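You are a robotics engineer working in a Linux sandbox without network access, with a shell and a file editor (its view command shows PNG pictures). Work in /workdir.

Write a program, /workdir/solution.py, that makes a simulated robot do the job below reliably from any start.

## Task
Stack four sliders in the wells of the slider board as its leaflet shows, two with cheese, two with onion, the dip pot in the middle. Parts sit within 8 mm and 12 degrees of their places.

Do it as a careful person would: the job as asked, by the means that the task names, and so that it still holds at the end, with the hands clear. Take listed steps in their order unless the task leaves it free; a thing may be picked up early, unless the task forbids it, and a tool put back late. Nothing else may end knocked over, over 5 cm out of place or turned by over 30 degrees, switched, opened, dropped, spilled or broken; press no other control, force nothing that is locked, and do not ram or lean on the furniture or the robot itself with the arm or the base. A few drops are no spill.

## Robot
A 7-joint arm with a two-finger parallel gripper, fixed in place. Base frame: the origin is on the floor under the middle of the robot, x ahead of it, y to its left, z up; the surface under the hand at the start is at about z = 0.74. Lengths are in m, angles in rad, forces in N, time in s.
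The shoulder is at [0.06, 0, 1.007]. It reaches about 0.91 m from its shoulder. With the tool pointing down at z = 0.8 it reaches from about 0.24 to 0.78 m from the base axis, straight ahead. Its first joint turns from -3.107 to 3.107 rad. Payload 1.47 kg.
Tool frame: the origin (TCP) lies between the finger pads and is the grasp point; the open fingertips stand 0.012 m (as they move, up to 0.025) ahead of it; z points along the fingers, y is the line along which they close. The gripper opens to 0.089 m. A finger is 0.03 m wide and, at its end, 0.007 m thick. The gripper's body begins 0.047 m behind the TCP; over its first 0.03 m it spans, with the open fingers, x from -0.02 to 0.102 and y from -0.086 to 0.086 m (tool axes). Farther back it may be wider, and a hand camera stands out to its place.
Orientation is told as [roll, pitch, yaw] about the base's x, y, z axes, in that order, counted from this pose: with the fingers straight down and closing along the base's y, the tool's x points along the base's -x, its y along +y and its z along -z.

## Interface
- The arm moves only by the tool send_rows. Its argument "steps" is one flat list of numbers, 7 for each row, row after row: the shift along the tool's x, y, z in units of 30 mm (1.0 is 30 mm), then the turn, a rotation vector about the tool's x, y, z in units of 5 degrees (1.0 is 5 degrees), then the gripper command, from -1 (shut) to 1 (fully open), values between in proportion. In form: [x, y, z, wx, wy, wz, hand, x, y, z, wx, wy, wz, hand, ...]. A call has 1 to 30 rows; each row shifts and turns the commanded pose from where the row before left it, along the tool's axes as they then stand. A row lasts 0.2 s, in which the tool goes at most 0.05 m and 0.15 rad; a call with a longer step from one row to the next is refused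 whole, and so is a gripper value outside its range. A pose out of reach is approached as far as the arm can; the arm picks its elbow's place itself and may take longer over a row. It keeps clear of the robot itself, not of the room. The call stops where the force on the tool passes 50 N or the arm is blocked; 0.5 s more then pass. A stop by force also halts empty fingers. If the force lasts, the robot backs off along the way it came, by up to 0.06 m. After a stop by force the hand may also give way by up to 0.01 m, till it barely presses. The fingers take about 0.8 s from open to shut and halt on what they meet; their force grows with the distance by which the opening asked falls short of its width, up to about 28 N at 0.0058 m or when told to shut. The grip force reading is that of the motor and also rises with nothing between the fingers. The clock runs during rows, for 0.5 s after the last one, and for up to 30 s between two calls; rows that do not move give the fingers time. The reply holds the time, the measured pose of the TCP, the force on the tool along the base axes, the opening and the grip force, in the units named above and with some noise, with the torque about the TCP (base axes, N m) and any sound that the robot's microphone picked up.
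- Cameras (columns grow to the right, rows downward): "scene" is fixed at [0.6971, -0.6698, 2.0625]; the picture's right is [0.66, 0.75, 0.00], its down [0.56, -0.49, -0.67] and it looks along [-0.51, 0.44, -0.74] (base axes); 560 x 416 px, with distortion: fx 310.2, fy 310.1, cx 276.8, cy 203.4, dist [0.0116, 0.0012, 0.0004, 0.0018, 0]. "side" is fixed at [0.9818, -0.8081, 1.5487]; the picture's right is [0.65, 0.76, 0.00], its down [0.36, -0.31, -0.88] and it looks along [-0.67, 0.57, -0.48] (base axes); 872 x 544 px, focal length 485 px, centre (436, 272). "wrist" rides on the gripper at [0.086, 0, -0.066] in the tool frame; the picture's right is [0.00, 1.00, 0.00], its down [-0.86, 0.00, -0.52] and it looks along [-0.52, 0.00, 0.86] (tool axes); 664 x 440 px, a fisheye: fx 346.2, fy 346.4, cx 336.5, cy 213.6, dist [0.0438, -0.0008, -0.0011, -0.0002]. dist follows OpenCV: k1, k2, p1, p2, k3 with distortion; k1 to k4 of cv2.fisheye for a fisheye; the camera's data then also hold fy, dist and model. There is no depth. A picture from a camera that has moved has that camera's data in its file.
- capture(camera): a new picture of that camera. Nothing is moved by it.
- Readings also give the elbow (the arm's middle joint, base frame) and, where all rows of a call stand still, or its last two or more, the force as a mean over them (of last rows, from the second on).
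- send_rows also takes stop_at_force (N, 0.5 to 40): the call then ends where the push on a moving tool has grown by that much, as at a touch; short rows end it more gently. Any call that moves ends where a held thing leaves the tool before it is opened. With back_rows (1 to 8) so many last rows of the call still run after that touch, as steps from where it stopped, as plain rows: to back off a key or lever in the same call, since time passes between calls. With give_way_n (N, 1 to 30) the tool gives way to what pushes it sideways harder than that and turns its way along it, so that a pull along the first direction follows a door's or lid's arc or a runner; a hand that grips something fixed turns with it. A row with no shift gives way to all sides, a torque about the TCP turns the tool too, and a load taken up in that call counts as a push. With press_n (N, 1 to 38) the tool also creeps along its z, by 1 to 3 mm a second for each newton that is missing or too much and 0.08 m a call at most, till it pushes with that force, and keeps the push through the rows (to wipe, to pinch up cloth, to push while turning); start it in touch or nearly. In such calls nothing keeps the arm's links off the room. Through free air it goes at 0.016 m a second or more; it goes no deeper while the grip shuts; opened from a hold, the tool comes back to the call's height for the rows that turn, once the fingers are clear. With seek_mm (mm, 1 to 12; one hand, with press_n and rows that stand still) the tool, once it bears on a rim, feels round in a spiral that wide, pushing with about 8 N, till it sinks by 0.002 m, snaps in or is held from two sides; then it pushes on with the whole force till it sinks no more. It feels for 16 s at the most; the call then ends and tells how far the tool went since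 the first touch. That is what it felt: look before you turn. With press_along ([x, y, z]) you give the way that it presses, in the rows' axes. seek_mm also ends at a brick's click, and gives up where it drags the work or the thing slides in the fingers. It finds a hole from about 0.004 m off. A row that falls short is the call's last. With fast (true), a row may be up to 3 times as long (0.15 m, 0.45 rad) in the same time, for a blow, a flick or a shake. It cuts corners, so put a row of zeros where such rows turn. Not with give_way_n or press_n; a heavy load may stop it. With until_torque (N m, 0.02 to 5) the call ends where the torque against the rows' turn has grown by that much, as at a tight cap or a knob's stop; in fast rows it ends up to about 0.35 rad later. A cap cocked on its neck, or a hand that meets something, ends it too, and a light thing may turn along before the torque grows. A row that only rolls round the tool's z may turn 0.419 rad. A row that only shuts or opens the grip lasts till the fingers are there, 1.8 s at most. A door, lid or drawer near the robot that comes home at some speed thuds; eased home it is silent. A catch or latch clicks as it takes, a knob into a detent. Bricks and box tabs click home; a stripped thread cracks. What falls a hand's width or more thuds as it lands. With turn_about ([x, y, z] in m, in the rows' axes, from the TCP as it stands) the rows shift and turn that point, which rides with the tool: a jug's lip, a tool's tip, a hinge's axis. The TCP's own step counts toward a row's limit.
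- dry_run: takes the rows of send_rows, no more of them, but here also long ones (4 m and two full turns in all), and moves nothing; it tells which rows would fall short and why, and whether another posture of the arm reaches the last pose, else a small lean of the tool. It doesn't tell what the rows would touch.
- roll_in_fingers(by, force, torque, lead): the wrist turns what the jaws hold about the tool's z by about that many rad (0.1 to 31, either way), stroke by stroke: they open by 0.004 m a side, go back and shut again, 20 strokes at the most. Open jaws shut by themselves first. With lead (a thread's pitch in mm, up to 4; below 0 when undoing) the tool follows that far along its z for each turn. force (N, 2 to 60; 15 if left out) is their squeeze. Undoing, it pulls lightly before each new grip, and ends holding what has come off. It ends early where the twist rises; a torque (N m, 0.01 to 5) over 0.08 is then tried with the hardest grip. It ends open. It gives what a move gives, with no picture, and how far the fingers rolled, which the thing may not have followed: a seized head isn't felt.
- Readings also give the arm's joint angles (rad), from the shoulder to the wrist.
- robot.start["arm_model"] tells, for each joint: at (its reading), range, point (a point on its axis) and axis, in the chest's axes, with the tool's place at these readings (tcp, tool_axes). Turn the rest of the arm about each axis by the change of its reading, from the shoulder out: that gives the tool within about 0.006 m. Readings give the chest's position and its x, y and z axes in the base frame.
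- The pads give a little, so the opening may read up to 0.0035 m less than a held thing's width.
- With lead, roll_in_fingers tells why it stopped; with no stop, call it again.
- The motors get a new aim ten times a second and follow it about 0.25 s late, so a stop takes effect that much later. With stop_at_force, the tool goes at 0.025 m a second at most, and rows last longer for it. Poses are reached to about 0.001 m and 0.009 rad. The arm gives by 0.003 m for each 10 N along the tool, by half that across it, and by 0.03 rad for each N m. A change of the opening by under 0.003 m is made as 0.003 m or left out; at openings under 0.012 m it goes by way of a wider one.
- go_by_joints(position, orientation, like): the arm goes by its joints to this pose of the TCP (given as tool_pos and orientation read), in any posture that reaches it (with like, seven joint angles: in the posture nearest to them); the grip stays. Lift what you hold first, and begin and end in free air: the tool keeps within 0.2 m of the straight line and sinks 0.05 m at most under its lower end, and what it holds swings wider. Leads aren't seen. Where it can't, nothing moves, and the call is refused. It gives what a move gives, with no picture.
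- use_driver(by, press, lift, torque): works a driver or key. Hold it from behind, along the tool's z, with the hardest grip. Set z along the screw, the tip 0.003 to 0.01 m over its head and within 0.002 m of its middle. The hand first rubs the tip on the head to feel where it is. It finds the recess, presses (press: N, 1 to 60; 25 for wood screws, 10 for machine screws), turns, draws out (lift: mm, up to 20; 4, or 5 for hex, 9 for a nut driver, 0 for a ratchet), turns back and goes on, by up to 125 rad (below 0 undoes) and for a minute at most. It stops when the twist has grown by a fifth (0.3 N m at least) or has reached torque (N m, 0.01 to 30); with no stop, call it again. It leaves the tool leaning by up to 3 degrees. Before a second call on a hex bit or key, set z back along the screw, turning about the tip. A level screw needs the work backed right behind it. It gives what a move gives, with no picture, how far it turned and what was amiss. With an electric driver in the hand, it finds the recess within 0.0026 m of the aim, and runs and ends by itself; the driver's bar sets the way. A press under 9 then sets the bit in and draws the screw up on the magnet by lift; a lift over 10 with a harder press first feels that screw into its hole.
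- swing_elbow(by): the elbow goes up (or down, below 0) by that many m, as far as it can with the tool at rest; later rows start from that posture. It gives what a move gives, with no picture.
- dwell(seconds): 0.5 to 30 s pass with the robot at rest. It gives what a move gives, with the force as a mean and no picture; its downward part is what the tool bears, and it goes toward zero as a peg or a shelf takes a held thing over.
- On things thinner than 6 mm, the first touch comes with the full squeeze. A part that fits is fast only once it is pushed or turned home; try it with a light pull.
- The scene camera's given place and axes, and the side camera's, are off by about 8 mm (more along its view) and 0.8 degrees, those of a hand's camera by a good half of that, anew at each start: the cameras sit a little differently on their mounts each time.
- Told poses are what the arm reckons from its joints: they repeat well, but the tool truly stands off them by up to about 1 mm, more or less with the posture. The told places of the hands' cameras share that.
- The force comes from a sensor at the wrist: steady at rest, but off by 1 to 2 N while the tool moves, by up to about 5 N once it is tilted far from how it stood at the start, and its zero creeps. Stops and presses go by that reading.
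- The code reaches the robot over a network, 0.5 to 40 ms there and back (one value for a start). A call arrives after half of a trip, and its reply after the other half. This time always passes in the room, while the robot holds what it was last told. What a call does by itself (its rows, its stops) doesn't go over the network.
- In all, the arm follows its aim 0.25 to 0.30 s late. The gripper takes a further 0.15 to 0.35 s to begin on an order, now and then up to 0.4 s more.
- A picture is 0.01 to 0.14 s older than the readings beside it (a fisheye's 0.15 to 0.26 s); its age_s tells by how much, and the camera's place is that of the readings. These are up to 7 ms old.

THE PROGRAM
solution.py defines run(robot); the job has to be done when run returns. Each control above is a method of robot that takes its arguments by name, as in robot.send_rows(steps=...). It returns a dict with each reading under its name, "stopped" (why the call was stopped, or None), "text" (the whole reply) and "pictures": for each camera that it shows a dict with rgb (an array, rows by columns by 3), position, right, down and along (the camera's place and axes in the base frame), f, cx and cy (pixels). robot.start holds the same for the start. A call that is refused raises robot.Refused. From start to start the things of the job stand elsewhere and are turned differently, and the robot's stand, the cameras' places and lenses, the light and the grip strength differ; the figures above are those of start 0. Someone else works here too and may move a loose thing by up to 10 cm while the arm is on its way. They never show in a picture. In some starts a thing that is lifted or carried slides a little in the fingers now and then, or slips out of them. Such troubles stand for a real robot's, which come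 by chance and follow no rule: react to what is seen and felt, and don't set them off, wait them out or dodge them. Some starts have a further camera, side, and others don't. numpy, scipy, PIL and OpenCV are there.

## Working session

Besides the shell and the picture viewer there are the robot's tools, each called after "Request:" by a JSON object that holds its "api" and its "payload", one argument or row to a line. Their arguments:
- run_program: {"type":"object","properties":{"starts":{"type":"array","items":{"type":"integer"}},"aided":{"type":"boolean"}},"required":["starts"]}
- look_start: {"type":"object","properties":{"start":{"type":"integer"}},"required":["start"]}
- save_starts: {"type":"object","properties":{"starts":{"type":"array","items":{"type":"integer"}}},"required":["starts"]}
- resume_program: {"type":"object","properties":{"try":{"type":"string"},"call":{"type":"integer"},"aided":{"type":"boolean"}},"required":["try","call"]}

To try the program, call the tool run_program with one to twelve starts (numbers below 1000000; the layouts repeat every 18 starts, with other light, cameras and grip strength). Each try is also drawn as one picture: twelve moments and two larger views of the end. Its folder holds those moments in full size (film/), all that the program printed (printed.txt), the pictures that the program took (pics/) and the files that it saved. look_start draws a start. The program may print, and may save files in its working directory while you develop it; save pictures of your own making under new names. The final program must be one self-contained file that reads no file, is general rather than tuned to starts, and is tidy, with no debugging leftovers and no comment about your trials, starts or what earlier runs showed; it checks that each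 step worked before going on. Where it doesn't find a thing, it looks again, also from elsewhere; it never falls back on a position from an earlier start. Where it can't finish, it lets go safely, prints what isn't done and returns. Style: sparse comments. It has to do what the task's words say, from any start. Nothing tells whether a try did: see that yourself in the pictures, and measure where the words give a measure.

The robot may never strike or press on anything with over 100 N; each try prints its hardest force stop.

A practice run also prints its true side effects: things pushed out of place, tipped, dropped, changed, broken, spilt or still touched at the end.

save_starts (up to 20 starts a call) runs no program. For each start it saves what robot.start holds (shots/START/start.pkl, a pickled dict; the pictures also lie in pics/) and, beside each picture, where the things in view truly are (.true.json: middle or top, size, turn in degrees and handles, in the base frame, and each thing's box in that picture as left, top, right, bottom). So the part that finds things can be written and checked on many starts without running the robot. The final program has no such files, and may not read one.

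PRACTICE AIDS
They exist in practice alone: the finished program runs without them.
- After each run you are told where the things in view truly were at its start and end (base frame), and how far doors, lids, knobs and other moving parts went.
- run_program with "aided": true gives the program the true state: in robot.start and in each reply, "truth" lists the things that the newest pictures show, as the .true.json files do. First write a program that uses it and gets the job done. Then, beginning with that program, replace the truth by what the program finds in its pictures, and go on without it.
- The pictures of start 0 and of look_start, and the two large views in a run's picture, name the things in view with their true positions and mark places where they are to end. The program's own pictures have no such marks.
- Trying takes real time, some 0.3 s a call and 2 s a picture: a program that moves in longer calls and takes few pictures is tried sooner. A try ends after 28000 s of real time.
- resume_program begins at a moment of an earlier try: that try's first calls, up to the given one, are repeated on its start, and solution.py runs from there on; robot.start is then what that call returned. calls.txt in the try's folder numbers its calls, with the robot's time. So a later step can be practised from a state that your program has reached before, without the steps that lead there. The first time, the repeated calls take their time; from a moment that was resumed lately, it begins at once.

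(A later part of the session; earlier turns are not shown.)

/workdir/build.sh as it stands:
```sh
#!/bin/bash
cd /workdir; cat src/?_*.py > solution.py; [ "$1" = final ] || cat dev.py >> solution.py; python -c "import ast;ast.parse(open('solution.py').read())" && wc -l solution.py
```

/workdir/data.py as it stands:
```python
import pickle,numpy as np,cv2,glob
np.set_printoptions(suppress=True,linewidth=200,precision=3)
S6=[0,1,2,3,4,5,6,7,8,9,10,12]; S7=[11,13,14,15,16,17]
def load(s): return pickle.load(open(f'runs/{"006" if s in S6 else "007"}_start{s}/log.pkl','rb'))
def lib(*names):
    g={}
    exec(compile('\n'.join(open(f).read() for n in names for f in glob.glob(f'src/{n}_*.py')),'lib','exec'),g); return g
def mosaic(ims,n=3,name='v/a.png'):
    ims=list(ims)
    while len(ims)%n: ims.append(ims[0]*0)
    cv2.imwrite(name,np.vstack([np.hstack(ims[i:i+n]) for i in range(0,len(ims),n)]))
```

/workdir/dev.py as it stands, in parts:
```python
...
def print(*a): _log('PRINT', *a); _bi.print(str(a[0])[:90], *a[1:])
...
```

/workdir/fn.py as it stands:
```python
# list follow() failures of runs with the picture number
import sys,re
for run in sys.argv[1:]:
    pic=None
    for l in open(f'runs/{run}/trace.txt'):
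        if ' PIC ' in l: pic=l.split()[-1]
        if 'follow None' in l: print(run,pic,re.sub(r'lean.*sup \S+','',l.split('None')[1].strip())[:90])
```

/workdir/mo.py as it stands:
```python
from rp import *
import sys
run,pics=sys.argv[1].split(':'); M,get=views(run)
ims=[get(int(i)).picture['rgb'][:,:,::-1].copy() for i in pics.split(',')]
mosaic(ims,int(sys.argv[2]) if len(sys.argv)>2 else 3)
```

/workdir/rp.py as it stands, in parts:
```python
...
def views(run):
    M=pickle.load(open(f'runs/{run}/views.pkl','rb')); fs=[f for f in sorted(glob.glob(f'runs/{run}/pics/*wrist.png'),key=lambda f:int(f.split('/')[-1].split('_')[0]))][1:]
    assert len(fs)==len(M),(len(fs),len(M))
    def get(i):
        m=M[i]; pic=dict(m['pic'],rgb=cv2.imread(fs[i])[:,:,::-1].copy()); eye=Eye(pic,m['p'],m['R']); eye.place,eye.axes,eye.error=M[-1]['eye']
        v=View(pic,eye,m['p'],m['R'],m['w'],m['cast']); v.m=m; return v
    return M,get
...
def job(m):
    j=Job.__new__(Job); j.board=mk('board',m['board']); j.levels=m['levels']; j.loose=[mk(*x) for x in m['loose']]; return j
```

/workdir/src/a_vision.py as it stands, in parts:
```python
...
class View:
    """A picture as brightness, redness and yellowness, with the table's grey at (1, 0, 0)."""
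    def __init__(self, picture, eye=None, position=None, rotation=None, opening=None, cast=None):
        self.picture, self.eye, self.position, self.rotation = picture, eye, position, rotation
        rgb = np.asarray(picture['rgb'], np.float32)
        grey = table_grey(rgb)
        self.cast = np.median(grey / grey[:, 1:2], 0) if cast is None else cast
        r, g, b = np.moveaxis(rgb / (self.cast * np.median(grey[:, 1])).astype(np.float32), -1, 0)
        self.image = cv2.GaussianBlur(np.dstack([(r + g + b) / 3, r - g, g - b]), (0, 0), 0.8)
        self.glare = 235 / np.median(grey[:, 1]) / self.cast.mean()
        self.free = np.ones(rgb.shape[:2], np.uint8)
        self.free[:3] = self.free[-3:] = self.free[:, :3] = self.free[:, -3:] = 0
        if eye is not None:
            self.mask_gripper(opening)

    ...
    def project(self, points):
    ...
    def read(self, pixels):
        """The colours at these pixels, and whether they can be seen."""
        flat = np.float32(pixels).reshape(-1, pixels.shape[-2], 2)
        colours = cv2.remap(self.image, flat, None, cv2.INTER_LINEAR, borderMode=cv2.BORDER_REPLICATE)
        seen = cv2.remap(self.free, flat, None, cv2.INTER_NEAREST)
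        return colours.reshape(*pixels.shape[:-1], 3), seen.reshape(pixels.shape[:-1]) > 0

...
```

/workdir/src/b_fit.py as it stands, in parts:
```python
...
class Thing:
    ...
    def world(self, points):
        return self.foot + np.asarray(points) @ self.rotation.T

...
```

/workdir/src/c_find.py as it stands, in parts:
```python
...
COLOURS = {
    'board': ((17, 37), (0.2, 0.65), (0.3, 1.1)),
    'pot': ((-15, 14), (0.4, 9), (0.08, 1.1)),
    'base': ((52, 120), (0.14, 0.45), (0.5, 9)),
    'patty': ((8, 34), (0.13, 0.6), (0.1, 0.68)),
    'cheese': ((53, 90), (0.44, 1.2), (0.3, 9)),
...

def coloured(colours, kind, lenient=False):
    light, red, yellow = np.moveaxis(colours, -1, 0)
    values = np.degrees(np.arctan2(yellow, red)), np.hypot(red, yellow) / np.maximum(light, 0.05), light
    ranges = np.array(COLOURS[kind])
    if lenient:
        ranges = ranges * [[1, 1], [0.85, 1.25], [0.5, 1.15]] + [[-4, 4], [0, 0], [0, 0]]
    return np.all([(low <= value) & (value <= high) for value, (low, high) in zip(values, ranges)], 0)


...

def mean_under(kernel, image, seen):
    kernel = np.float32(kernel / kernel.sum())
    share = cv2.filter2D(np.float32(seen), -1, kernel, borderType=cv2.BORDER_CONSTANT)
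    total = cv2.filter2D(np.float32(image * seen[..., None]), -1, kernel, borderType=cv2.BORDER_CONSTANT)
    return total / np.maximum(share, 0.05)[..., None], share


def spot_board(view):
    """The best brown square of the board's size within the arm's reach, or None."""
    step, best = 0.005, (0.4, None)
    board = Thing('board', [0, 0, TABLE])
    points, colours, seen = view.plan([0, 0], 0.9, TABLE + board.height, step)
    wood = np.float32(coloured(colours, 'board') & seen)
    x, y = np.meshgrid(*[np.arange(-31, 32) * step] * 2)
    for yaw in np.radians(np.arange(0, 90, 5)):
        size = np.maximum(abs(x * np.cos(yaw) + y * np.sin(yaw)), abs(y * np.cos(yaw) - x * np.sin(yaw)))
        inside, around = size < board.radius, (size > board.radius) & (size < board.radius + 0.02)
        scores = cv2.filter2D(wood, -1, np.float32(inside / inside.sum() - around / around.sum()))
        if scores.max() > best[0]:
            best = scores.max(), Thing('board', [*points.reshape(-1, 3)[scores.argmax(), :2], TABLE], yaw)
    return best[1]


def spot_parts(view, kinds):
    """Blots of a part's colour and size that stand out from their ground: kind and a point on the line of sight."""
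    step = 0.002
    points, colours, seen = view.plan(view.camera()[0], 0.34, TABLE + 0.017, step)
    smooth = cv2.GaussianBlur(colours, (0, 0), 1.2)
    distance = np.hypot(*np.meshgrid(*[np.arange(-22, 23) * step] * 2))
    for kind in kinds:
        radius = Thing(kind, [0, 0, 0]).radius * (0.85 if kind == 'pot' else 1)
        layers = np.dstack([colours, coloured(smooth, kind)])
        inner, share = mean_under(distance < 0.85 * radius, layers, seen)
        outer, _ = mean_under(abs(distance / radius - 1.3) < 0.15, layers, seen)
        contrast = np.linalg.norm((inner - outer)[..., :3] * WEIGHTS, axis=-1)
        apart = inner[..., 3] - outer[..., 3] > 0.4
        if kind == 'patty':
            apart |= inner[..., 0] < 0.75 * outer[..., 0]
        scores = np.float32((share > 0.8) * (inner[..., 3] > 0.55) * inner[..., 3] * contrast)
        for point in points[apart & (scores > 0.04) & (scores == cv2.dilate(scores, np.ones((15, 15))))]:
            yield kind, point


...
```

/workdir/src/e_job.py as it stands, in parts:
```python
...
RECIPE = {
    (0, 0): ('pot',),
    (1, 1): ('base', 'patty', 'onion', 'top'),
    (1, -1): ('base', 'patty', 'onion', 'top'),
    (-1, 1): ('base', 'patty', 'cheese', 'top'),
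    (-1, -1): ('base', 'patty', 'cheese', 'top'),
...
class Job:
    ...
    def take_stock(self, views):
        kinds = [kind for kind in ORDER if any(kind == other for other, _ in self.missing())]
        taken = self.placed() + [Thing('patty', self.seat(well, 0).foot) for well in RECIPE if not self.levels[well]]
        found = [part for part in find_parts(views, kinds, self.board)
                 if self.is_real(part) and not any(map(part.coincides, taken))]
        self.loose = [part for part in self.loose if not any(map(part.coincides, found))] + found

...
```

```bash
cd /workdir && grep -n "PRINT\|PIC\|onion" runs/029_start106/trace.txt | grep -B1 -A1 "onion" | cut -c1-150 | head -70; python mo.py 029_start106:5,9,10
```

```text
466: 360.6 PIC 57
470: 360.6 STOCK onion [618.8, 288.1, 750.1] lean 0.0 sup 0.85 ERR [57.8, 59.1, 1.6] tilt 0
473: 360.6 PICK onion [618.8, 288.1, 750.1] lean 0.0 sup 0.85 ERR [57.8, 59.1, 1.6] tilt 0
477: 366.0 PIC 58
478: 366.0 follow onion [619.9, 288.7, 751.2] lean 0.0 sup 0.94 ERR [58.9, 59.7, 2.7] tilt 0
479: 366.0 settle_pose onion [620.0, 288.7, 751.4] lean 0.0 sup 0.94 ERR [59.0, 59.7, 2.9] tilt 0
482: 372.2 PIC 59
483: 372.2 follow onion [619.3, 288.1, 750.2] lean 0.0 sup 0.95 ERR [58.3, 59.1, 1.7] tilt 0
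484: 372.2 settle_pose onion [619.5, 288.3, 750.5] lean 0.0 sup 0.93 ERR [58.5, 59.3, 2.0] tilt 0
491: 378.3 PLACE (1, 1) onion [414.3, 503.1, 782.2] lean 0.0 sup 0.00 ERR [-146.7, 274.1, 33.7] tilt 0
496: 384.3 PIC 60
497: 384.3 HOLD0 onion [414.7, 503.4, 796.4] lean 0.3 sup 0.93 ERR [-146.3, 274.4, 47.9] tilt 0
498: 384.3 HOLD1 onion [414.7, 503.0, 796.0] lean 0.3 sup 0.74 ERR [-146.3, 274.0, 47.5] tilt 0
501: 388.2 LETGO onion [414.5, 503.6, 782.7] lean 0.3 sup 0.74 ERR [-146.5, 274.6, 34.2] tilt 0
505: 391.5 PLACED (1, 1) onion [414.3, 503.1, 782.2] lean 0.0 sup 0.00 ERR [-146.7, 274.1, 33.7] tilt 0
508: 393.8 PIC 61
511: 393.8 follow onion [415.6, 503.1, 781.8] lean 0.7 sup 0.51 ERR [-145.4, 274.1, 33.3] tilt 0
517: 396.9 PIC 62
--
532: 413.4 PIC 67
538: 413.4 STOCK onion [623.3, 63.5, 750.3] lean 0.0 sup 0.63 ERR [62.3, -165.5, 1.8] tilt 0
539: 413.4 PICK onion [623.3, 63.5, 750.3] lean 0.0 sup 0.63 ERR [62.3, -165.5, 1.8] tilt 0
543: 418.3 PIC 68
544: 418.3 follow None onion [623.3, 63.5, 750.3] lean 0.0 sup 0.63 ERR [62.3, -165.5, 1.8] tilt 0
545: 418.3 PRINT Trying again: the onion is no longer where it was seen.
548: 421.5 PIC 69
--
559: 428.3 PIC 71
562: 428.3 follow onion [415.4, 503.5, 781.9] lean 0.4 sup 0.51 ERR [-145.6, 274.5, 33.4] tilt 0
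568: 432.2 PIC 72
--
583: 446.2 PIC 77
589: 446.2 STOCK onion [622.8, 64.8, 753.6] lean 0.0 sup 0.64 ERR [61.8, -164.2, 5.1] tilt 0
590: 446.2 PICK onion [622.8, 64.8, 753.6] lean 0.0 sup 0.64 ERR [61.8, -164.2, 5.1] tilt 0
594: 451.9 PIC 78
595: 451.9 follow None onion [622.8, 64.8, 753.6] lean 0.0 sup 0.64 ERR [61.8, -164.2, 5.1] tilt 0
596: 451.9 PRINT Trying again: the onion is no longer where it was seen.
599: 454.3 PIC 79
602: 457.3 PIC 80
609: 457.3 STOCK onion [561.6, 227.9, 751.7] lean 0.0 sup 0.89 ERR [0.6, -1.1, 3.2] tilt 0
612: 462.3 PIC 81
615: 462.3 follow onion [413.4, 502.3, 782.3] lean 0.5 sup 0.50 ERR [-147.6, 273.3, 33.8] tilt 0
619: 462.3 PICK onion [561.6, 227.9, 751.7] lean 0.0 sup 0.89 ERR [0.6, -1.1, 3.2] tilt 0
623: 465.4 PIC 82
624: 465.4 follow onion [561.6, 229.6, 751.4] lean 0.0 sup 0.95 ERR [0.6, 0.6, 2.9] tilt 0
625: 465.4 settle_pose onion [561.5, 229.6, 751.3] lean 0.0 sup 0.95 ERR [0.5, 0.6, 2.8] tilt 0
628: 470.8 PIC 83
629: 470.8 follow onion [560.6, 229.3, 750.0] lean 0.0 sup 0.93 ERR [-0.4, 0.3, 1.5] tilt 0
630: 470.8 settle_pose onion [560.9, 229.4, 750.3] lean 0.0 sup 0.93 ERR [-0.1, 0.4, 1.8] tilt 0
636: 476.9 PLACE (1, -1) onion [492.1, 434.5, 782.2] lean 0.0 sup 0.00 ERR [-67.9, 204.5, 32.7] tilt 0
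641: 482.3 PIC 84
642: 482.3 HOLD0 onion [492.6, 434.4, 795.6] lean 0.5 sup 0.93 ERR [0.6, -0.5, 1.1] tilt 0
643: 482.3 HOLD1 onion [492.2, 434.7, 795.3] lean 0.5 sup 0.74 ERR [0.2, -0.3, 0.8] tilt 0
646: 485.8 LETGO onion [492.4, 434.8, 783.0] lean 0.5 sup 0.74 ERR [0.4, -0.2, 0.5] tilt 0
650: 489.0 PLACED (1, -1) onion [492.1, 434.5, 782.2] lean 0.0 sup 0.00 ERR [0.1, -0.5, 0.7] tilt 0
653: 491.4 PIC 85
656: 491.4 follow onion [413.9, 502.2, 782.2] lean 0.6 sup 0.48 ERR [-78.1, 67.2, 0.7] tilt 0
657: 491.4 follow onion [492.3, 434.6, 783.0] lean 1.4 sup 0.68 ERR [0.3, -0.3, 1.5] tilt 0
660: 491.4 PICK cheese [501.0, 170.5, 747.0] lean 0.0 sup 0.93 ERR [-1.0, 0.5, -1.5] tilt 0 dyaw 0.3
--
694: 520.7 PIC 89
697: 520.7 follow onion [414.8, 502.8, 782.3] lean 0.3 sup 0.49 ERR [-77.2, 67.8, 0.8] tilt 0
698: 520.7 follow onion [492.0, 434.7, 783.2] lean 1.5 sup 0.70 ERR [-0.1, -0.3, 1.7] tilt 0
701: 520.7 PICK cheese [441.1, 111.1, 745.5] lean 0.0 sup 0.81 ERR [-2.9, 0.1, -3.0] tilt 0 dyaw 0.5
--
736: 550.3 PIC 93
739: 550.3 follow onion [413.5, 502.5, 782.3] lean 0.5 sup 0.55 ERR [-78.5, 67.5, 0.8] tilt 0
740: 550.3 follow onion [492.3, 434.9, 783.2] lean 1.5 sup 0.72 ERR [0.2, -0.0, 1.7] tilt 0
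743: 550.3 PICK top [145.0, 526.8, 744.4] lean 0.0 sup 0.94 ERR [-1.0, -0.2, 0.9] tilt 0
--
```

View /workdir/v/a.png

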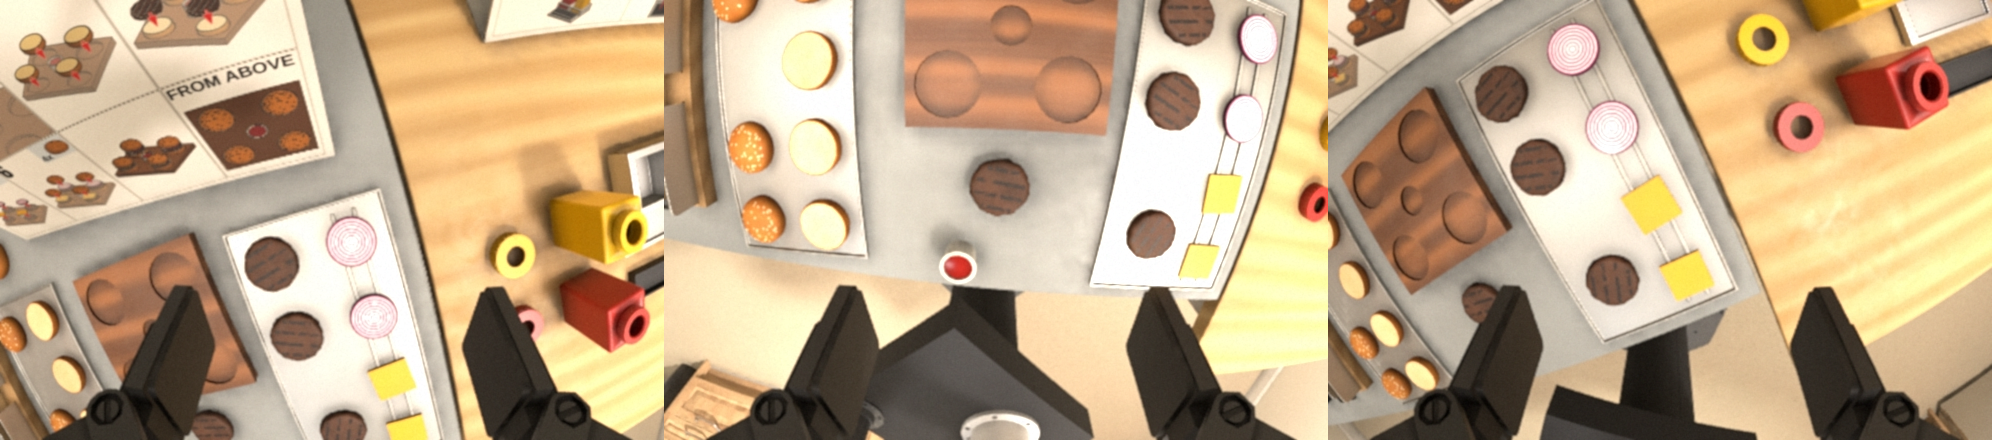

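```bash
cd /workdir && mkdir -p bak && cp -r src bak/src_029 && cat > es.py <<'E'
# evaluate take_stock on survey pictures under extra gain
from rp import *
import sys,time,os
from multiprocessing import Pool
K = {'dip pot': 'pot', 'bun base': 'base', 'grilled patty': 'patty', 'cheese square': 'cheese', 'onion slice': 'onion', 'bun top': 'top'}
N=dict(pot=1,base=4,patty=4,onion=2,cheese=2,top=4)
def one(a):
    run,gain=a; cv2.setNumThreads(1)
    M,get=views(run); 
    idx=[i for i in range(len(M)) if not M[i]['loose']][-6:] if False else range(5,11)
    vs=[]
    for i in idx:
        v=get(i); m=M[i]; pic=dict(v.picture,rgb=np.clip(v.picture['rgb']*gain,0,255).astype(np.uint8))
        vs.append(View(pic,v.eye,m['p'],m['R'],m['w'],m['cast']))
    j=job(M[11]); j.levels=dict.fromkeys(RECIPE,0); j.loose=[]; t0=time.process_time(); j.take_stock(vs)
    T=[(K[x['name']],np.array(x['centre'])) for x in M[10]['truth'] if x['name'] in K]
    c=Counter(t.kind for t in j.loose); odd=[]
    for t in j.loose:
        d=[np.hypot(*(p-t.foot)[:2]) for k,p in T if k==t.kind]; o=[np.hypot(*(p-t.foot)[:2]) for k,p in T if k!=t.kind]
        if (min(d)>0.008 and (t.kind not in('onion','top') or min(d)>0.13 or min(o)<0.02)): odd.append((t.kind,(t.foot*1000).round().tolist(),round(t.support,2)))
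    diff={k:c[k]-n for k,n in N.items() if c[k]!=n}
    return run,gain,diff,odd,time.process_time()-t0
if __name__=='__main__':
    gains=[float(g) for g in sys.argv[1].split(',')]
    runs=[r.split('/')[-1] for g in sys.argv[2:] for r in sorted(glob.glob('runs/'+g))]
    tot=Counter();tt=0
    with Pool(2) as p:
        for run,gain,diff,odd,t in p.imap(one,[(r,g) for g in gains for r in runs]):
            if diff or odd: print(run,gain,diff,odd,flush=True)
            tot[gain,'miss']+=-sum(min(x,0) for x in diff.values()); tot[gain,'odd']+=len(odd); tt=max(tt,t)
    print(len(runs),dict(tot),tt)
E
export OMP_NUM_THREADS=1 OPENBLAS_NUM_THREADS=1; time python es.py 1,1.3 '029*' '022*'
```

```text
029_start106 1.0 {'base': -1, 'onion': -2, 'cheese': -1} []
029_start134 1.0 {} [('top', [126.0, 799.0, 744.0], np.float64(0.97))]
029_start97 1.0 {'base': -2, 'top': -3} []
022_start29 1.0 {} [('top', [244.0, 742.0, 739.0], np.float64(0.97))]multiprocessing.pool.RemoteTraceback: 
"""
Traceback (most recent call last):
  File "/workdir/es.py", line 13, in one
    v=get(i); m=M[i]; pic=dict(v.picture,rgb=np.clip(v.picture['rgb']*gain,0,255).astype(np.uint8))
  File "/workdir/rp.py", line 7, in get
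    m=M[i]; pic=dict(m['pic'],rgb=cv2.imread(fs[i])[:,:,::-1].copy()); eye=Eye(pic,m['p'],m['R']); eye.place,eye.axes,eye.error=M[-1]['eye']
      ~^^^
IndexError: list index out of range
"""

The above exception was the direct cause of the following exception:

Traceback (most recent call last):
  File "/workdir/es.py", line 28, in <module>
    for run,gain,diff,odd,t in p.imap(one,[(r,g) for g in gains for r in runs]):
                               ~~~~~~^^^^^^^^^^^^^^^^^^^^^^^^^^^^^^^^^^^^^^^^^^
IndexError: list index out of range

real	0m35.613s
user	1m9.880s
sys	0m0.281s
```

```bash
cd /workdir && sed -i 's/min(d)>0.13 or/min(d)>0.15 or/' es.py && sed -i "s|for r in sorted(glob.glob('runs/'+g))\]|for r in sorted(glob.glob('runs/'+g)) if '022_start33' not in r and '023_start42' not in r]|" es.py
export OMP_NUM_THREADS=1 OPENBLAS_NUM_THREADS=1; time python es.py 1,1.3 '029*' '022*' '023*' '019*'
```

```text
029_start106 1.0 {'base': -1, 'onion': -2, 'cheese': -1} []
029_start134 1.0 {} [('top', [126.0, 799.0, 744.0], np.float64(0.97))]
029_start97 1.0 {'base': -2, 'top': -3} []
019_start26 1.0 {} [('top', [126.0, 798.0, 742.0], np.float64(0.96))]
029_start103 1.3 {'base': -2, 'onion': -2, 'cheese': -2, 'top': -3} []
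029_start106 1.3 {'pot': -1, 'base': -4, 'patty': -1, 'onion': -1, 'cheese': -2, 'top': -4} [('onion', [623.0, 65.0, 754.0], np.float64(0.67))]
029_start134 1.3 {'cheese': -2} [('top', [126.0, 799.0, 745.0], np.float64(0.96))]
029_start68 1.3 {'cheese': -1} []
029_start97 1.3 {'base': -4, 'onion': -2, 'cheese': -2, 'top': -4} []
023_start39 1.3 {'base': -1, 'cheese': -2} []
019_start26 1.3 {} [('top', [126.0, 798.0, 742.0], np.float64(0.96))]
32 {(1.0, 'miss'): 9, (1.0, 'odd'): 2, (1.3, 'miss'): 40, (1.3, 'odd'): 3} 5.286395905000001
real	2m30.402s
user	4m54.024s
sys	0m0.842s
```

```bash
cd /workdir && python - <<'E'
import re
p='src/a_vision.py'; s=open(p).read()
old=s[s.index("        r, g, b = np.moveaxis(rgb / (self.cast"):s.index("        self.free = np.ones")]
new='''        balanced = rgb / (self.cast * np.median(grey[:, 1])).astype(np.float32)
        # An overexposed channel is taken to be no darker than the others, so that white stays white.
        balanced += np.clip((rgb - 246) / 6, 0, 1) * (balanced.max(-1, keepdims=True) - balanced)
        r, g, b = np.moveaxis(balanced, -1, 0)
        self.image = cv2.GaussianBlur(np.dstack([(r + g + b) / 3, r - g, g - b]), (0, 0), 0.8)
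        self.glare = 240 / np.median(grey[:, 1]) / self.cast
'''
s=s.replace(old,new); open(p,'w').write(s)
p='src/c_find.py'; s=open(p).read()
old=s[s.index("\n\ndef coloured"):s.index("def mean_under")]
new='''# The same where the red is overexposed.
GLARING = {
    'base': ((52, 100), (0.04, 0.45), (0, 9)),
    'cheese': ((66, 100), (0.4, 1.2), (0, 9)),
    'onion': ((-75, 10), (0.025, 0.5), (0, 9)),
    'top': ((32, 68), (0.42, 1.0), (0, 9)),
}


def coloured(colours, kind, view, lenient=False):
    light, red, yellow = np.moveaxis(colours, -1, 0)
    values = np.degrees(np.arctan2(yellow, red)), np.hypot(red, yellow) / np.maximum(light, 0.05), light

    def within(ranges):
        if lenient:
            ranges = np.multiply(ranges, [[1, 1], [0.85, 1.25], [0.5, 1.15]]) + [[-4, 4], [0, 0], [0, 0]]
        return np.all([(low <= value) & (value <= high) for value, (low, high) in zip(values, ranges)], 0)

    glaring = light + (2 * red + yellow) / 3 > view.glare[0]
    return within(COLOURS[kind]) | glaring & within(GLARING.get(kind, COLOURS[kind]))


def face(thing, view, lenient=False):
    """Which shares of the thing's upper face can be seen, and have its colour."""
    x, y = np.meshgrid(*[np.linspace(-0.7, 0.7, 28) * thing.radius * (0.8 if thing.kind == 'pot' else 1)] * 2)
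    height = thing.height * (0.85 if thing.kind in ('top', 'pot') else 1)
    colours, seen = view.read(view.project(thing.world(np.dstack([x, y, 0 * x + height]))))
    right = np.float32(coloured(cv2.blur(colours, (5, 5)), thing.kind, view, lenient))
    light, middle = colours[..., 0], np.s_[11:17, 11:17]
    if thing.kind in ('base', 'onion'):
        right = np.maximum(right, (light > view.glare.max()) * (1 if lenient else 0.5))
    if not lenient and thing.kind != 'pot' and seen[middle].all() and light[middle].mean() < 0.6 * np.median(light):
        return seen.mean(), 0.0  # A ring, not a disc.
    return seen.mean(), right[seen].sum() / max(seen.sum(), 1)


'''
s=s.replace(old,new[0:0]+new,1)
s=s.replace("coloured(colours, 'board')","coloured(colours, 'board', view)").replace("coloured(smooth, kind)","coloured(smooth, kind, view)")
open(p,'w').write(s)
E
sed -n 1,25p src/c_find.py
export OMP_NUM_THREADS=1 OPENBLAS_NUM_THREADS=1; time python es.py 1,1.3 '029*' '023_start39'
```

```text
# Hue in degrees, saturation and brightness, each from and to.
COLOURS = {
    'board': ((17, 37), (0.2, 0.65), (0.3, 1.1)),
    'pot': ((-15, 14), (0.4, 9), (0.08, 1.1)),
    'base': ((52, 120), (0.14, 0.45), (0.5, 9)),
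    'patty': ((8, 34), (0.13, 0.6), (0.1, 0.68)),
    'cheese': ((53, 90), (0.44, 1.2), (0.3, 9)),
    'onion': ((-75, 5), (0.04, 0.5), (0.45, 9)),
    'top': ((32, 52), (0.48, 1.0), (0.28, 1.4)),
}
# The same where the red is overexposed.
GLARING = {
    'base': ((52, 100), (0.04, 0.45), (0, 9)),
    'cheese': ((66, 100), (0.4, 1.2), (0, 9)),
    'onion': ((-75, 10), (0.025, 0.5), (0, 9)),
    'top': ((32, 68), (0.42, 1.0), (0, 9)),
}


def coloured(colours, kind, view, lenient=False):
    light, red, yellow = np.moveaxis(colours, -1, 0)
    values = np.degrees(np.arctan2(yellow, red)), np.hypot(red, yellow) / np.maximum(light, 0.05), light

029_start134 1.0 {} [('top', [126.0, 799.0, 744.0], np.float64(0.97))]
029_start106 1.3 {'pot': -1, 'base': -4, 'patty': -2, 'onion': -2, 'cheese': -1, 'top': -1} []
029_start134 1.3 {} [('top', [126.0, 799.0, 745.0], np.float64(0.96))]
029_start97 1.3 {'base': -2, 'top': -4} []
9 {(1.0, 'miss'): 0, (1.0, 'odd'): 1, (1.3, 'miss'): 17, (1.3, 'odd'): 1} 6.244677463999999
real	0m44.399s
user	1m26.722s
sys	0m0.283s
```

```bash
cd /workdir && export OMP_NUM_THREADS=1 OPENBLAS_NUM_THREADS=1; time python es.py 1,1.3 '022*' '023*' '019*'; ./build.sh; cat chk.py
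```

```text
019_start26 1.0 {} [('top', [126.0, 798.0, 742.0], np.float64(0.96))]
019_start26 1.3 {} [('top', [126.0, 798.0, 742.0], np.float64(0.96))]
24 {(1.0, 'miss'): 0, (1.0, 'odd'): 1, (1.3, 'miss'): 0, (1.3, 'odd'): 1} 4.814996063999999
1107 solution.py
# summary of runs from their traces
import sys,re,numpy as np
for run in sys.argv[1:]:
    L=open(f'runs/{run}/trace.txt').read().split('\n'); g=lambda k:[l for l in L if k in l]
    sq={}
    kind=None
    for l in L:
        m=re.search(r'PICK (\w+)',l)
        if m: kind=m[1]
        m=re.search(r'GRIPPED (\S+) (\S+)',l)
        if m: sq.setdefault(kind,[]).append(float(m[2]))
    gaps=[float(l.split()[-1]) for l in g('PLAN')]; tilts=[float(l.split()[5]) for l in g('PLAN')]
    fi=[i for i,l in enumerate(L) if 'CALIB' in l]; st=sum('STOCK' in l for l in L[:fi[0]]) if fi else 0
    print(run,'stock',st,'pics',len(g(' PIC ')),'picks',len(g('PICK')),'holds',len(g('HOLD1')),'notsit',len(g('NOTSIT')),'none',len(g('follow None')),'unwind',len(g('UNWIND')),'gap %.1f tilt %.0f'%(min(gaps),max(tilts)),' '.join('%s %.1f-%.1f'%(k,min(v),max(v)) for k,v in sq.items()))
real	1m55.891s
user	3m47.836s
sys	0m0.703s
```

Request:
{"api": "run_program", "payload": {
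  "starts": [97,106,57,58,137,72,87,117],
  "aided": true
}}

```text
start 97: the program ran to its end; ended at 607 s after 464 calls; force stops 0; side effects: none; picture: runs/030_start97/film.png
truly, at the start (base frame, m): slider board middle [0.373, 0.5, 0.748], turned -52.0 degrees; dip pot middle [0.289, 0.373, 0.755], turned 162.0 degrees; bun base middle [0.136, 0.493, 0.752], turned 135.0 degrees; grilled patty middle [0.181, 0.401, 0.747], turned -174.0 degrees; cheese square middle [0.43, 0.167, 0.751], turned -44.0 degrees; bun top middle [0.076, 0.552, 0.756], turned 135.0 degrees; bun base middle [0.194, 0.552, 0.752], turned -155.0 degrees; grilled patty middle [0.269, 0.28, 0.747], turned -144.0 degrees; cheese square middle [0.487, 0.227, 0.751], turned -38.0 degrees; bun top middle [0.135, 0.611, 0.756], turned -175.0 degrees; bun base middle [0.253, 0.611, 0.752], turned -85.0 degrees; grilled patty middle [0.353, 0.224, 0.751], turned -167.0 degrees; onion slice middle [0.544, 0.287, 0.752], turned -32.0 degrees; bun top middle [0.193, 0.67, 0.756], turned -125.0 degrees; bun base middle [0.311, 0.67, 0.752], turned -15.0 degrees; grilled patty middle [0.482, 0.358, 0.751], turned 168.0 degrees
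truly, at the end (base frame, m): slider board middle [0.373, 0.5, 0.748], turned -52.0 degrees; dip pot middle [0.373, 0.5, 0.767], turned 143.0 degrees; bun base middle [0.301, 0.509, 0.76], turned 92.0 degrees; grilled patty middle [0.366, 0.428, 0.775], turned 150.0 degrees; cheese square middle [0.365, 0.428, 0.784], turned -52.0 degrees; bun top middle [0.3, 0.509, 0.799], turned 85.0 degrees; bun base middle [0.365, 0.428, 0.76], turned 163.0 degrees; grilled patty middle [0.446, 0.492, 0.775], turned -159.0 degrees; cheese square middle [0.301, 0.508, 0.784], turned -52.0 degrees; bun top middle [0.365, 0.428, 0.799], turned 140.0 degrees; bun base middle [0.382, 0.573, 0.76], turned -119.0 degrees; grilled patty middle [0.3, 0.509, 0.775], turned 96.0 degrees; onion slice middle [0.447, 0.492, 0.785], turned -24.0 degrees; bun top middle [0.382, 0.574, 0.801], turned -165.0 degrees; bun base middle [0.447, 0.492, 0.76], turned -53.0 degrees; grilled patty middle [0.382, 0.573, 0.775], turned 166.0 degrees
Trying again: the patty slipped out of the fingers.
Done: four sliders and the dip pot are on the board.

start 106: the program ran to its end; ended at 631 s after 492 calls; force stops 0; side effects: none; picture: runs/030_start106/film.png
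truly, at the start (base frame, m): slider board middle [0.419, 0.43, 0.748], turned -41.0 degrees; dip pot middle [0.24, 0.289, 0.755], turned -148.0 degrees; bun base middle [0.153, 0.409, 0.752], turned 138.0 degrees; grilled patty middle [0.319, 0.322, 0.747], turned 39.0 degrees; cheese square middle [0.444, 0.111, 0.751], turned -45.0 degrees; bun top middle [0.09, 0.465, 0.756], turned 138.0 degrees; bun base middle [0.208, 0.471, 0.752], turned -152.0 degrees; grilled patty middle [0.412, 0.183, 0.751], turned -66.0 degrees; cheese square middle [0.502, 0.17, 0.751], turned -39.0 degrees; bun top middle [0.146, 0.527, 0.756], turned -172.0 degrees; bun base middle [0.264, 0.532, 0.752], turned -82.0 degrees; grilled patty middle [0.501, 0.288, 0.751], turned -155.0 degrees; onion slice middle [0.561, 0.229, 0.752], turned -33.0 degrees; bun top middle [0.246, 0.652, 0.756], turned -44.0 degrees; bun base middle [0.319, 0.594, 0.752], turned -12.0 degrees; grilled patty middle [0.56, 0.347, 0.751], turned -120.0 degrees
truly, at the end (base frame, m): slider board middle [0.419, 0.43, 0.748], turned -41.0 degrees; dip pot middle [0.419, 0.43, 0.767], turned -157.0 degrees; bun base middle [0.346, 0.426, 0.76], turned 109.0 degrees; grilled patty middle [0.414, 0.503, 0.775], turned 37.0 degrees; cheese square middle [0.424, 0.357, 0.784], turned -41.0 degrees; bun top middle [0.345, 0.425, 0.799], turned 101.0 degrees; bun base middle [0.415, 0.504, 0.76], turned 177.0 degrees; grilled patty middle [0.493, 0.434, 0.775], turned -15.0 degrees; cheese square middle [0.347, 0.425, 0.784], turned -42.0 degrees; bun top middle [0.492, 0.435, 0.801], turned 111.0 degrees; bun base middle [0.424, 0.358, 0.76], turned -102.0 degrees; grilled patty middle [0.346, 0.425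, 0.775], turned -139.0 degrees; onion slice middle [0.492, 0.435, 0.785], turned -8.0 degrees; bun top middle [0.424, 0.358, 0.799], turned -92.0 degrees; bun base middle [0.493, 0.434, 0.76], turned -30.0 degrees; grilled patty middle [0.424, 0.357, 0.775], turned -105.0 degrees
Trying again: the bun top slipped out of the fingers.
Trying again: the bun top slipped out of the fingers.
Done: four sliders and the dip pot are on the board.

start 57: the program ran to its end; ended at 599 s after 437 calls; force stops 0; side effects: none; picture: runs/030_start57/film.png
truly, at the start (base frame, m): slider board middle [0.332, 0.435, 0.748], turned -141.0 degrees; dip pot middle [0.157, 0.32, 0.755], turned -54.0 degrees; bun base middle [0.066, 0.419, 0.752], turned 133.0 degrees; grilled patty middle [0.512, 0.164, 0.747], turned 137.0 degrees; cheese square middle [0.379, 0.138, 0.751], turned -45.0 degrees; bun top middle [0.009, 0.48, 0.756], turned 133.0 degrees; bun base middle [0.127, 0.475, 0.752], turned -157.0 degrees; grilled patty middle [0.32, 0.192, 0.751], turned 143.0 degrees; cheese square middle [0.437, 0.197, 0.751], turned -39.0 degrees; bun top middle [0.07, 0.537, 0.756], turned -177.0 degrees; bun base middle [0.188, 0.531, 0.752], turned -87.0 degrees; grilled patty middle [0.253, 0.288, 0.747], turned -115.0 degrees; onion slice middle [0.496, 0.256, 0.752], turned -33.0 degrees; bun top middle [0.13, 0.593, 0.756], turned -127.0 degrees; bun base middle [0.248, 0.588, 0.752], turned -17.0 degrees; grilled patty middle [0.431, 0.3, 0.751], turned -53.0 degrees
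truly, at the end (base frame, m): slider board middle [0.332, 0.435, 0.748], turned -141.0 degrees; dip pot middle [0.332, 0.435, 0.767], turned -88.0 degrees; bun base middle [0.259, 0.444, 0.76], turned 83.0 degrees; grilled patty middle [0.325, 0.363, 0.775], turned 157.0 degrees; cheese square middle [0.325, 0.363, 0.784], turned -51.0 degrees; bun top middle [0.258, 0.443, 0.799], turned 76.0 degrees; bun base middle [0.339, 0.509, 0.76], turned 160.0 degrees; grilled patty middle [0.258, 0.443, 0.775], turned 146.0 degrees; cheese square middle [0.259, 0.443, 0.784], turned -50.0 degrees; bun top middle [0.339, 0.509, 0.801], turned 133.0 degrees; bun base middle [0.326, 0.363, 0.76], turned -125.0 degrees; grilled patty middle [0.404, 0.427, 0.775], turned -132.0 degrees; onion slice middle [0.405, 0.428, 0.785], turned -24.0 degrees; bun top middle [0.325, 0.362, 0.799], turned -171.0 degrees; bun base middle [0.406, 0.429, 0.76], turned -50.0 degrees; grilled patty middle [0.338, 0.508, 0.775], turned -38.0 degrees
Done: four sliders and the dip pot are on the board.

start 58: the program ran to its end; ended at 615 s after 451 calls; force stops 0; side effects: none; picture: runs/030_start58/film.png
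truly, at the start (base frame, m): slider board middle [0.257, 0.51, 0.748], turned -53.0 degrees; dip pot middle [0.09, 0.418, 0.755], turned 88.0 degrees; bun base middle [0.059, 0.539, 0.752], turned 135.0 degrees; grilled patty middle [0.302, 0.319, 0.751], turned 131.0 degrees; cheese square middle [0.357, 0.256, 0.751], turned -49.0 degrees; bun top middle [-0.001, 0.598, 0.756], turned 135.0 degrees; bun base middle [0.117, 0.598, 0.752], turned -155.0 degrees; grilled patty middle [0.387, 0.64, 0.747], turned 146.0 degrees; cheese square middle [0.419, 0.31, 0.751], turned -43.0 degrees; bun top middle [0.057, 0.657, 0.756], turned -175.0 degrees; bun base middle [0.175, 0.657, 0.752], turned -85.0 degrees; grilled patty middle [0.426, 0.428, 0.751], turned -159.0 degrees; onion slice middle [0.482, 0.365, 0.752], turned -37.0 degrees; bun top middle [0.116, 0.716, 0.756], turned -125.0 degrees; bun base middle [0.234, 0.716, 0.752], turned -15.0 degrees; grilled patty middle [0.489, 0.483, 0.751], turned -124.0 degrees
truly, at the end (base frame, m): slider board middle [0.257, 0.51, 0.748], turned -53.0 degrees; dip pot middle [0.257, 0.511, 0.767], turned 39.0 degrees; bun base middle [0.185, 0.521, 0.76], turned 82.0 degrees; grilled patty middle [0.185, 0.521, 0.775], turned 115.0 degrees; cheese square middle [0.247, 0.438, 0.784], turned -54.0 degrees; bun top middle [0.268, 0.584, 0.801], turned 76.0 degrees; bun base middle [0.247, 0.438, 0.76], turned 157.0 degrees; grilled patty middle [0.33, 0.5, 0.775], turned 97.0 degrees; cheese square middle [0.185, 0.522, 0.784], turned -53.0 degrees; bun top middle [0.247, 0.438, 0.799], turned 132.0 degrees; bun base middle [0.331, 0.501, 0.76], turned -128.0 degrees; grilled patty middle [0.246, 0.437, 0.775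], turned -164.0 degrees; onion slice middle [0.268, 0.584, 0.785], turned -41.0 degrees; bun top middle [0.33, 0.501, 0.801], turned -174.0 degrees; bun base middle [0.268, 0.584, 0.76], turned -69.0 degrees; grilled patty middle [0.267, 0.583, 0.775], turned -128.0 degrees
Trying again: the bun top is no longer where it was seen.
Done: four sliders and the dip pot are on the board.

start 137: the program ran to its end; ended at 617 s after 463 calls; force stops 0; side effects: none; picture: runs/030_start137/film.png
truly, at the start (base frame, m): slider board middle [0.366, 0.451, 0.748], turned -48.0 degrees; dip pot middle [0.237, 0.222, 0.755], turned -180.0 degrees; bun base middle [0.093, 0.438, 0.752], turned 135.0 degrees; grilled patty middle [0.343, 0.192, 0.751], turned 137.0 degrees; cheese square middle [0.404, 0.134, 0.751], turned -43.0 degrees; bun top middle [0.034, 0.498, 0.756], turned 135.0 degrees; bun base middle [0.163, 0.325, 0.748], turned 115.0 degrees; grilled patty middle [0.399, 0.252, 0.751], turned 172.0 degrees; cheese square middle [0.461, 0.195, 0.751], turned -37.0 degrees; bun top middle [0.095, 0.568, 0.756], turned 71.0 degrees; bun base middle [0.173, 0.518, 0.752], turned 31.0 degrees; grilled patty middle [0.279, 0.335, 0.747], turned 149.0 degrees; onion slice middle [0.517, 0.255, 0.752], turned -31.0 degrees; bun top middle [0.166, 0.634, 0.756], turned -66.0 degrees; bun base middle [0.27, 0.613, 0.752], turned -15.0 degrees; grilled patty middle [0.513, 0.373, 0.751], turned -118.0 degrees
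truly, at the end (base frame, m): slider board middle [0.366, 0.451, 0.748], turned -48.0 degrees; dip pot middle [0.366, 0.451, 0.767], turned 171.0 degrees; bun base middle [0.293, 0.455, 0.76], turned 92.0 degrees; grilled patty middle [0.363, 0.378, 0.775], turned 145.0 degrees; cheese square middle [0.363, 0.378, 0.784], turned -48.0 degrees; bun top middle [0.293, 0.454, 0.799], turned 84.0 degrees; bun base middle [0.363, 0.378, 0.76], turned 85.0 degrees; grilled patty middle [0.293, 0.455, 0.775], turned 178.0 degrees; cheese square middle [0.294, 0.455, 0.784], turned -49.0 degrees; bun top middle [0.362, 0.378, 0.799], turned 27.0 degrees; bun base middle [0.37, 0.525, 0.76], turned -5.0 degrees; grilled patty middle [0.44, 0.448, 0.775], turned 134.0 degrees; onion slice middle [0.439, 0.448, 0.785], turned -16.0 degrees; bun top middle [0.44, 0.447, 0.801], turned -104.0 degrees; bun base middle [0.44, 0.449, 0.76], turned -44.0 degrees; grilled patty middle [0.369, 0.525, 0.775], turned -115.0 degrees
Trying again: the onion slipped out of the fingers.
Done: four sliders and the dip pot are on the board.

start 72: the program ran to its end; ended at 574 s after 432 calls; force stops 0; side effects: none; picture: runs/030_start72/film.png
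truly, at the start (base frame, m): slider board middle [0.455, 0.466, 0.748], turned -46.0 degrees; dip pot middle [0.524, 0.59, 0.755], turned -137.0 degrees; bun base middle [0.215, 0.48, 0.752], turned 138.0 degrees; grilled patty middle [0.417, 0.209, 0.751], turned 136.0 degrees; cheese square middle [0.477, 0.151, 0.751], turned -44.0 degrees; bun top middle [0.167, 0.568, 0.756], turned -107.0 degrees; bun base middle [0.271, 0.542, 0.752], turned -152.0 degrees; grilled patty middle [0.475, 0.269, 0.751], turned 171.0 degrees; cheese square middle [0.535, 0.21, 0.751], turned -38.0 degrees; bun top middle [0.247, 0.383, 0.752], turned 52.0 degrees; bun base middle [0.326, 0.604, 0.752], turned -82.0 degrees; grilled patty middle [0.344, 0.345, 0.747], turned -94.0 degrees; onion slice middle [0.593, 0.269, 0.752], turned -32.0 degrees; bun top middle [0.263, 0.66, 0.756], turned -122.0 degrees; bun base middle [0.381, 0.665, 0.752], turned -12.0 degrees; grilled patty middle [0.597, 0.381, 0.751], turned -51.0 degrees
truly, at the end (base frame, m): slider board middle [0.455, 0.467, 0.748], turned -46.0 degrees; dip pot middle [0.455, 0.467, 0.767], turned -146.0 degrees; bun base middle [0.382, 0.468, 0.76], turned 110.0 degrees; grilled patty middle [0.453, 0.394, 0.775], turned 147.0 degrees; cheese square middle [0.455, 0.393, 0.784], turned -46.0 degrees; bun top middle [0.382, 0.469, 0.799], turned -143.0 degrees; bun base middle [0.454, 0.394, 0.76], turned -176.0 degrees; grilled patty middle [0.529, 0.466, 0.775], turned -178.0 degrees; cheese square middle [0.382, 0.468, 0.784], turned -46.0 degrees; bun top middle [0.528, 0.466, 0.801], turned 32.0 degrees; bun base middle [0.529, 0.467, 0.76], turned -89.0 degrees; grilled patty middle [0.382, 0.468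, 0.775], turned -101.0 degrees; onion slice middle [0.529, 0.466, 0.785], turned -14.0 degrees; bun top middle [0.454, 0.393, 0.799], turned -150.0 degrees; bun base middle [0.457, 0.541, 0.76], turned -55.0 degrees; grilled patty middle [0.456, 0.541, 0.775], turned -12.0 degrees
Done: four sliders and the dip pot are on the board.

start 87: the program ran to its end; ended at 621 s after 462 calls; force stops 0; side effects: none; picture: runs/030_start87/film.png
truly, at the start (base frame, m): slider board middle [0.458, 0.561, 0.748], turned -46.0 degrees; dip pot middle [0.306, 0.5, 0.755], turned 128.0 degrees; bun base middle [0.226, 0.444, 0.748], turned 61.0 degrees; grilled patty middle [0.343, 0.433, 0.747], turned 138.0 degrees; cheese square middle [0.485, 0.244, 0.751], turned -45.0 degrees; bun top middle [0.126, 0.572, 0.756], turned 135.0 degrees; bun base middle [0.244, 0.572, 0.752], turned -155.0 degrees; grilled patty middle [0.484, 0.362, 0.751], turned 170.0 degrees; cheese square middle [0.543, 0.303, 0.751], turned -39.0 degrees; bun top middle [0.185, 0.631, 0.756], turned -175.0 degrees; bun base middle [0.303, 0.631, 0.752], turned -85.0 degrees; grilled patty middle [0.543, 0.421, 0.751], turned -155.0 degrees; onion slice middle [0.602, 0.362, 0.752], turned -33.0 degrees; bun top middle [0.243, 0.69, 0.756], turned -125.0 degrees; bun base middle [0.361, 0.69, 0.752], turned -15.0 degrees; grilled patty middle [0.601, 0.48, 0.751], turned -120.0 degrees
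truly, at the end (base frame, m): slider board middle [0.458, 0.561, 0.748], turned -46.0 degrees; dip pot middle [0.458, 0.561, 0.767], turned 108.0 degrees; bun base middle [0.385, 0.563, 0.76], turned 34.0 degrees; grilled patty middle [0.385, 0.563, 0.775], turned 124.0 degrees; cheese square middle [0.456, 0.488, 0.784], turned -47.0 degrees; bun top middle [0.385, 0.562, 0.799], turned 96.0 degrees; bun base middle [0.461, 0.635, 0.76], turned 177.0 degrees; grilled patty middle [0.457, 0.487, 0.775], turned 172.0 degrees; cheese square middle [0.386, 0.562, 0.784], turned -46.0 degrees; bun top middle [0.461, 0.635, 0.801], turned 150.0 degrees; bun base middle [0.457, 0.488, 0.76], turned -118.0 degrees; grilled patty middle [0.532, 0.559, 0.775], turned -148.0 degrees; onion slice middle [0.532, 0.559, 0.785], turned -23.0 degrees; bun top middle [0.456, 0.488, 0.799], turned -153.0 degrees; bun base middle [0.532, 0.559, 0.76], turned -46.0 degrees; grilled patty middle [0.46, 0.635, 0.775], turned -118.0 degrees
Trying again: the onion slipped out of the fingers.
Done: four sliders and the dip pot are on the board.

start 117: the program ran to its end; ended at 579 s after 430 calls; force stops 0; side effects: none; picture: runs/030_start117/film.png
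truly, at the start (base frame, m): slider board middle [0.451, 0.493, 0.748], turned 132.0 degrees; dip pot middle [0.274, 0.406, 0.755], turned -12.0 degrees; bun base middle [0.18, 0.45, 0.752], turned 136.0 degrees; grilled patty middle [0.48, 0.257, 0.751], turned 80.0 degrees; cheese square middle [0.497, 0.167, 0.751], turned -46.0 degrees; bun top middle [0.12, 0.509, 0.756], turned 136.0 degrees; bun base middle [0.238, 0.51, 0.752], turned -154.0 degrees; grilled patty middle [0.321, 0.331, 0.747], turned -175.0 degrees; cheese square middle [0.557, 0.225, 0.751], turned -40.0 degrees; bun top middle [0.178, 0.568, 0.756], turned -174.0 degrees; bun base middle [0.296, 0.569, 0.752], turned -84.0 degrees; grilled patty middle [0.559, 0.343, 0.751], turned -156.0 degrees; onion slice middle [0.617, 0.283, 0.752], turned -34.0 degrees; bun top middle [0.236, 0.628, 0.756], turned -124.0 degrees; bun base middle [0.354, 0.628, 0.752], turned -14.0 degrees; grilled patty middle [0.618, 0.401, 0.751], turned -121.0 degrees
truly, at the end (base frame, m): slider board middle [0.451, 0.493, 0.748], turned 132.0 degrees; dip pot middle [0.45, 0.493, 0.767], turned -33.0 degrees; bun base middle [0.378, 0.497, 0.76], turned 102.0 degrees; grilled patty middle [0.446, 0.42, 0.775], turned 90.0 degrees; cheese square middle [0.446, 0.42, 0.784], turned -48.0 degrees; bun top middle [0.377, 0.498, 0.799], turned 94.0 degrees; bun base middle [0.455, 0.566, 0.76], turned 169.0 degrees; grilled patty middle [0.377, 0.497, 0.775], turned 174.0 degrees; cheese square middle [0.377, 0.497, 0.784], turned -48.0 degrees; bun top middle [0.454, 0.567, 0.801], turned 149.0 degrees; bun base middle [0.447, 0.42, 0.76], turned -118.0 degrees; grilled patty middle [0.523, 0.488, 0.775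], turned -149.0 degrees; onion slice middle [0.524, 0.489, 0.785], turned -19.0 degrees; bun top middle [0.446, 0.419, 0.799], turned -157.0 degrees; bun base middle [0.524, 0.489, 0.76], turned -23.0 degrees; grilled patty middle [0.454, 0.567, 0.775], turned -116.0 degrees
Done: four sliders and the dip pot are on the board.
```

```bash
cd /workdir && python chk.py 030_start{97,106,57,58,137,72,87,117}; python fn.py 030_start{97,106,57,58,137,72,87,117}
```

```text
030_start97 stock 17 pics 84 picks 18 holds 17 notsit 0 none 0 unwind 0 gap 6.3 tilt 14 pot 6.6-6.6 base 4.0-6.3 patty 2.6-5.6 onion 4.6-5.3 cheese 5.0-5.4 top 2.4-4.8
030_start106 stock 17 pics 89 picks 19 holds 17 notsit 0 none 0 unwind 0 gap 6.1 tilt 18 pot 6.7-6.7 base 3.4-4.3 patty 2.3-4.3 onion 3.6-3.7 cheese 2.4-2.9 top 2.5-3.3
030_start57 stock 17 pics 79 picks 17 holds 17 notsit 0 none 0 unwind 1 gap 6.3 tilt 14 pot 10.1-10.1 base 4.8-5.9 patty 3.8-6.0 onion 3.9-4.9 cheese 3.6-3.7 top 3.5-4.6
030_start58 stock 17 pics 84 picks 18 holds 17 notsit 0 none 1 unwind 2 gap 8.8 tilt 20 pot 7.7-7.7 base 3.2-4.8 patty 2.8-4.3 onion 4.1-4.1 cheese 3.4-3.6 top 3.5-4.4
030_start137 stock 17 pics 84 picks 18 holds 17 notsit 0 none 0 unwind 0 gap 8.9 tilt 16 pot 8.1-8.1 base 3.2-4.6 patty 3.8-4.7 onion 3.9-4.4 cheese 3.8-3.9 top 2.7-4.5
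030_start72 stock 17 pics 79 picks 17 holds 17 notsit 0 none 0 unwind 0 gap 6.4 tilt 18 pot 7.6-7.6 base 3.5-4.8 patty 3.6-6.5 onion 4.5-4.9 cheese 2.9-4.0 top 2.8-6.0
030_start87 stock 17 pics 84 picks 18 holds 17 notsit 0 none 0 unwind 1 gap 6.1 tilt 22 pot 7.7-7.7 base 4.0-4.5 patty 2.0-4.7 onion 3.7-5.7 cheese 3.6-4.0 top 2.3-4.4
030_start117 stock 17 pics 79 picks 17 holds 17 notsit 0 none 0 unwind 0 gap 6.3 tilt 12 pot 6.5-6.5 base 3.5-5.2 patty 3.0-4.6 onion 3.6-4.5 cheese 3.9-4.2 top 3.1-4.1
030_start58 72 top [174.3, 774.1, 742.5]  ERR [175.3, 176.1, -1.0] tilt 0
```

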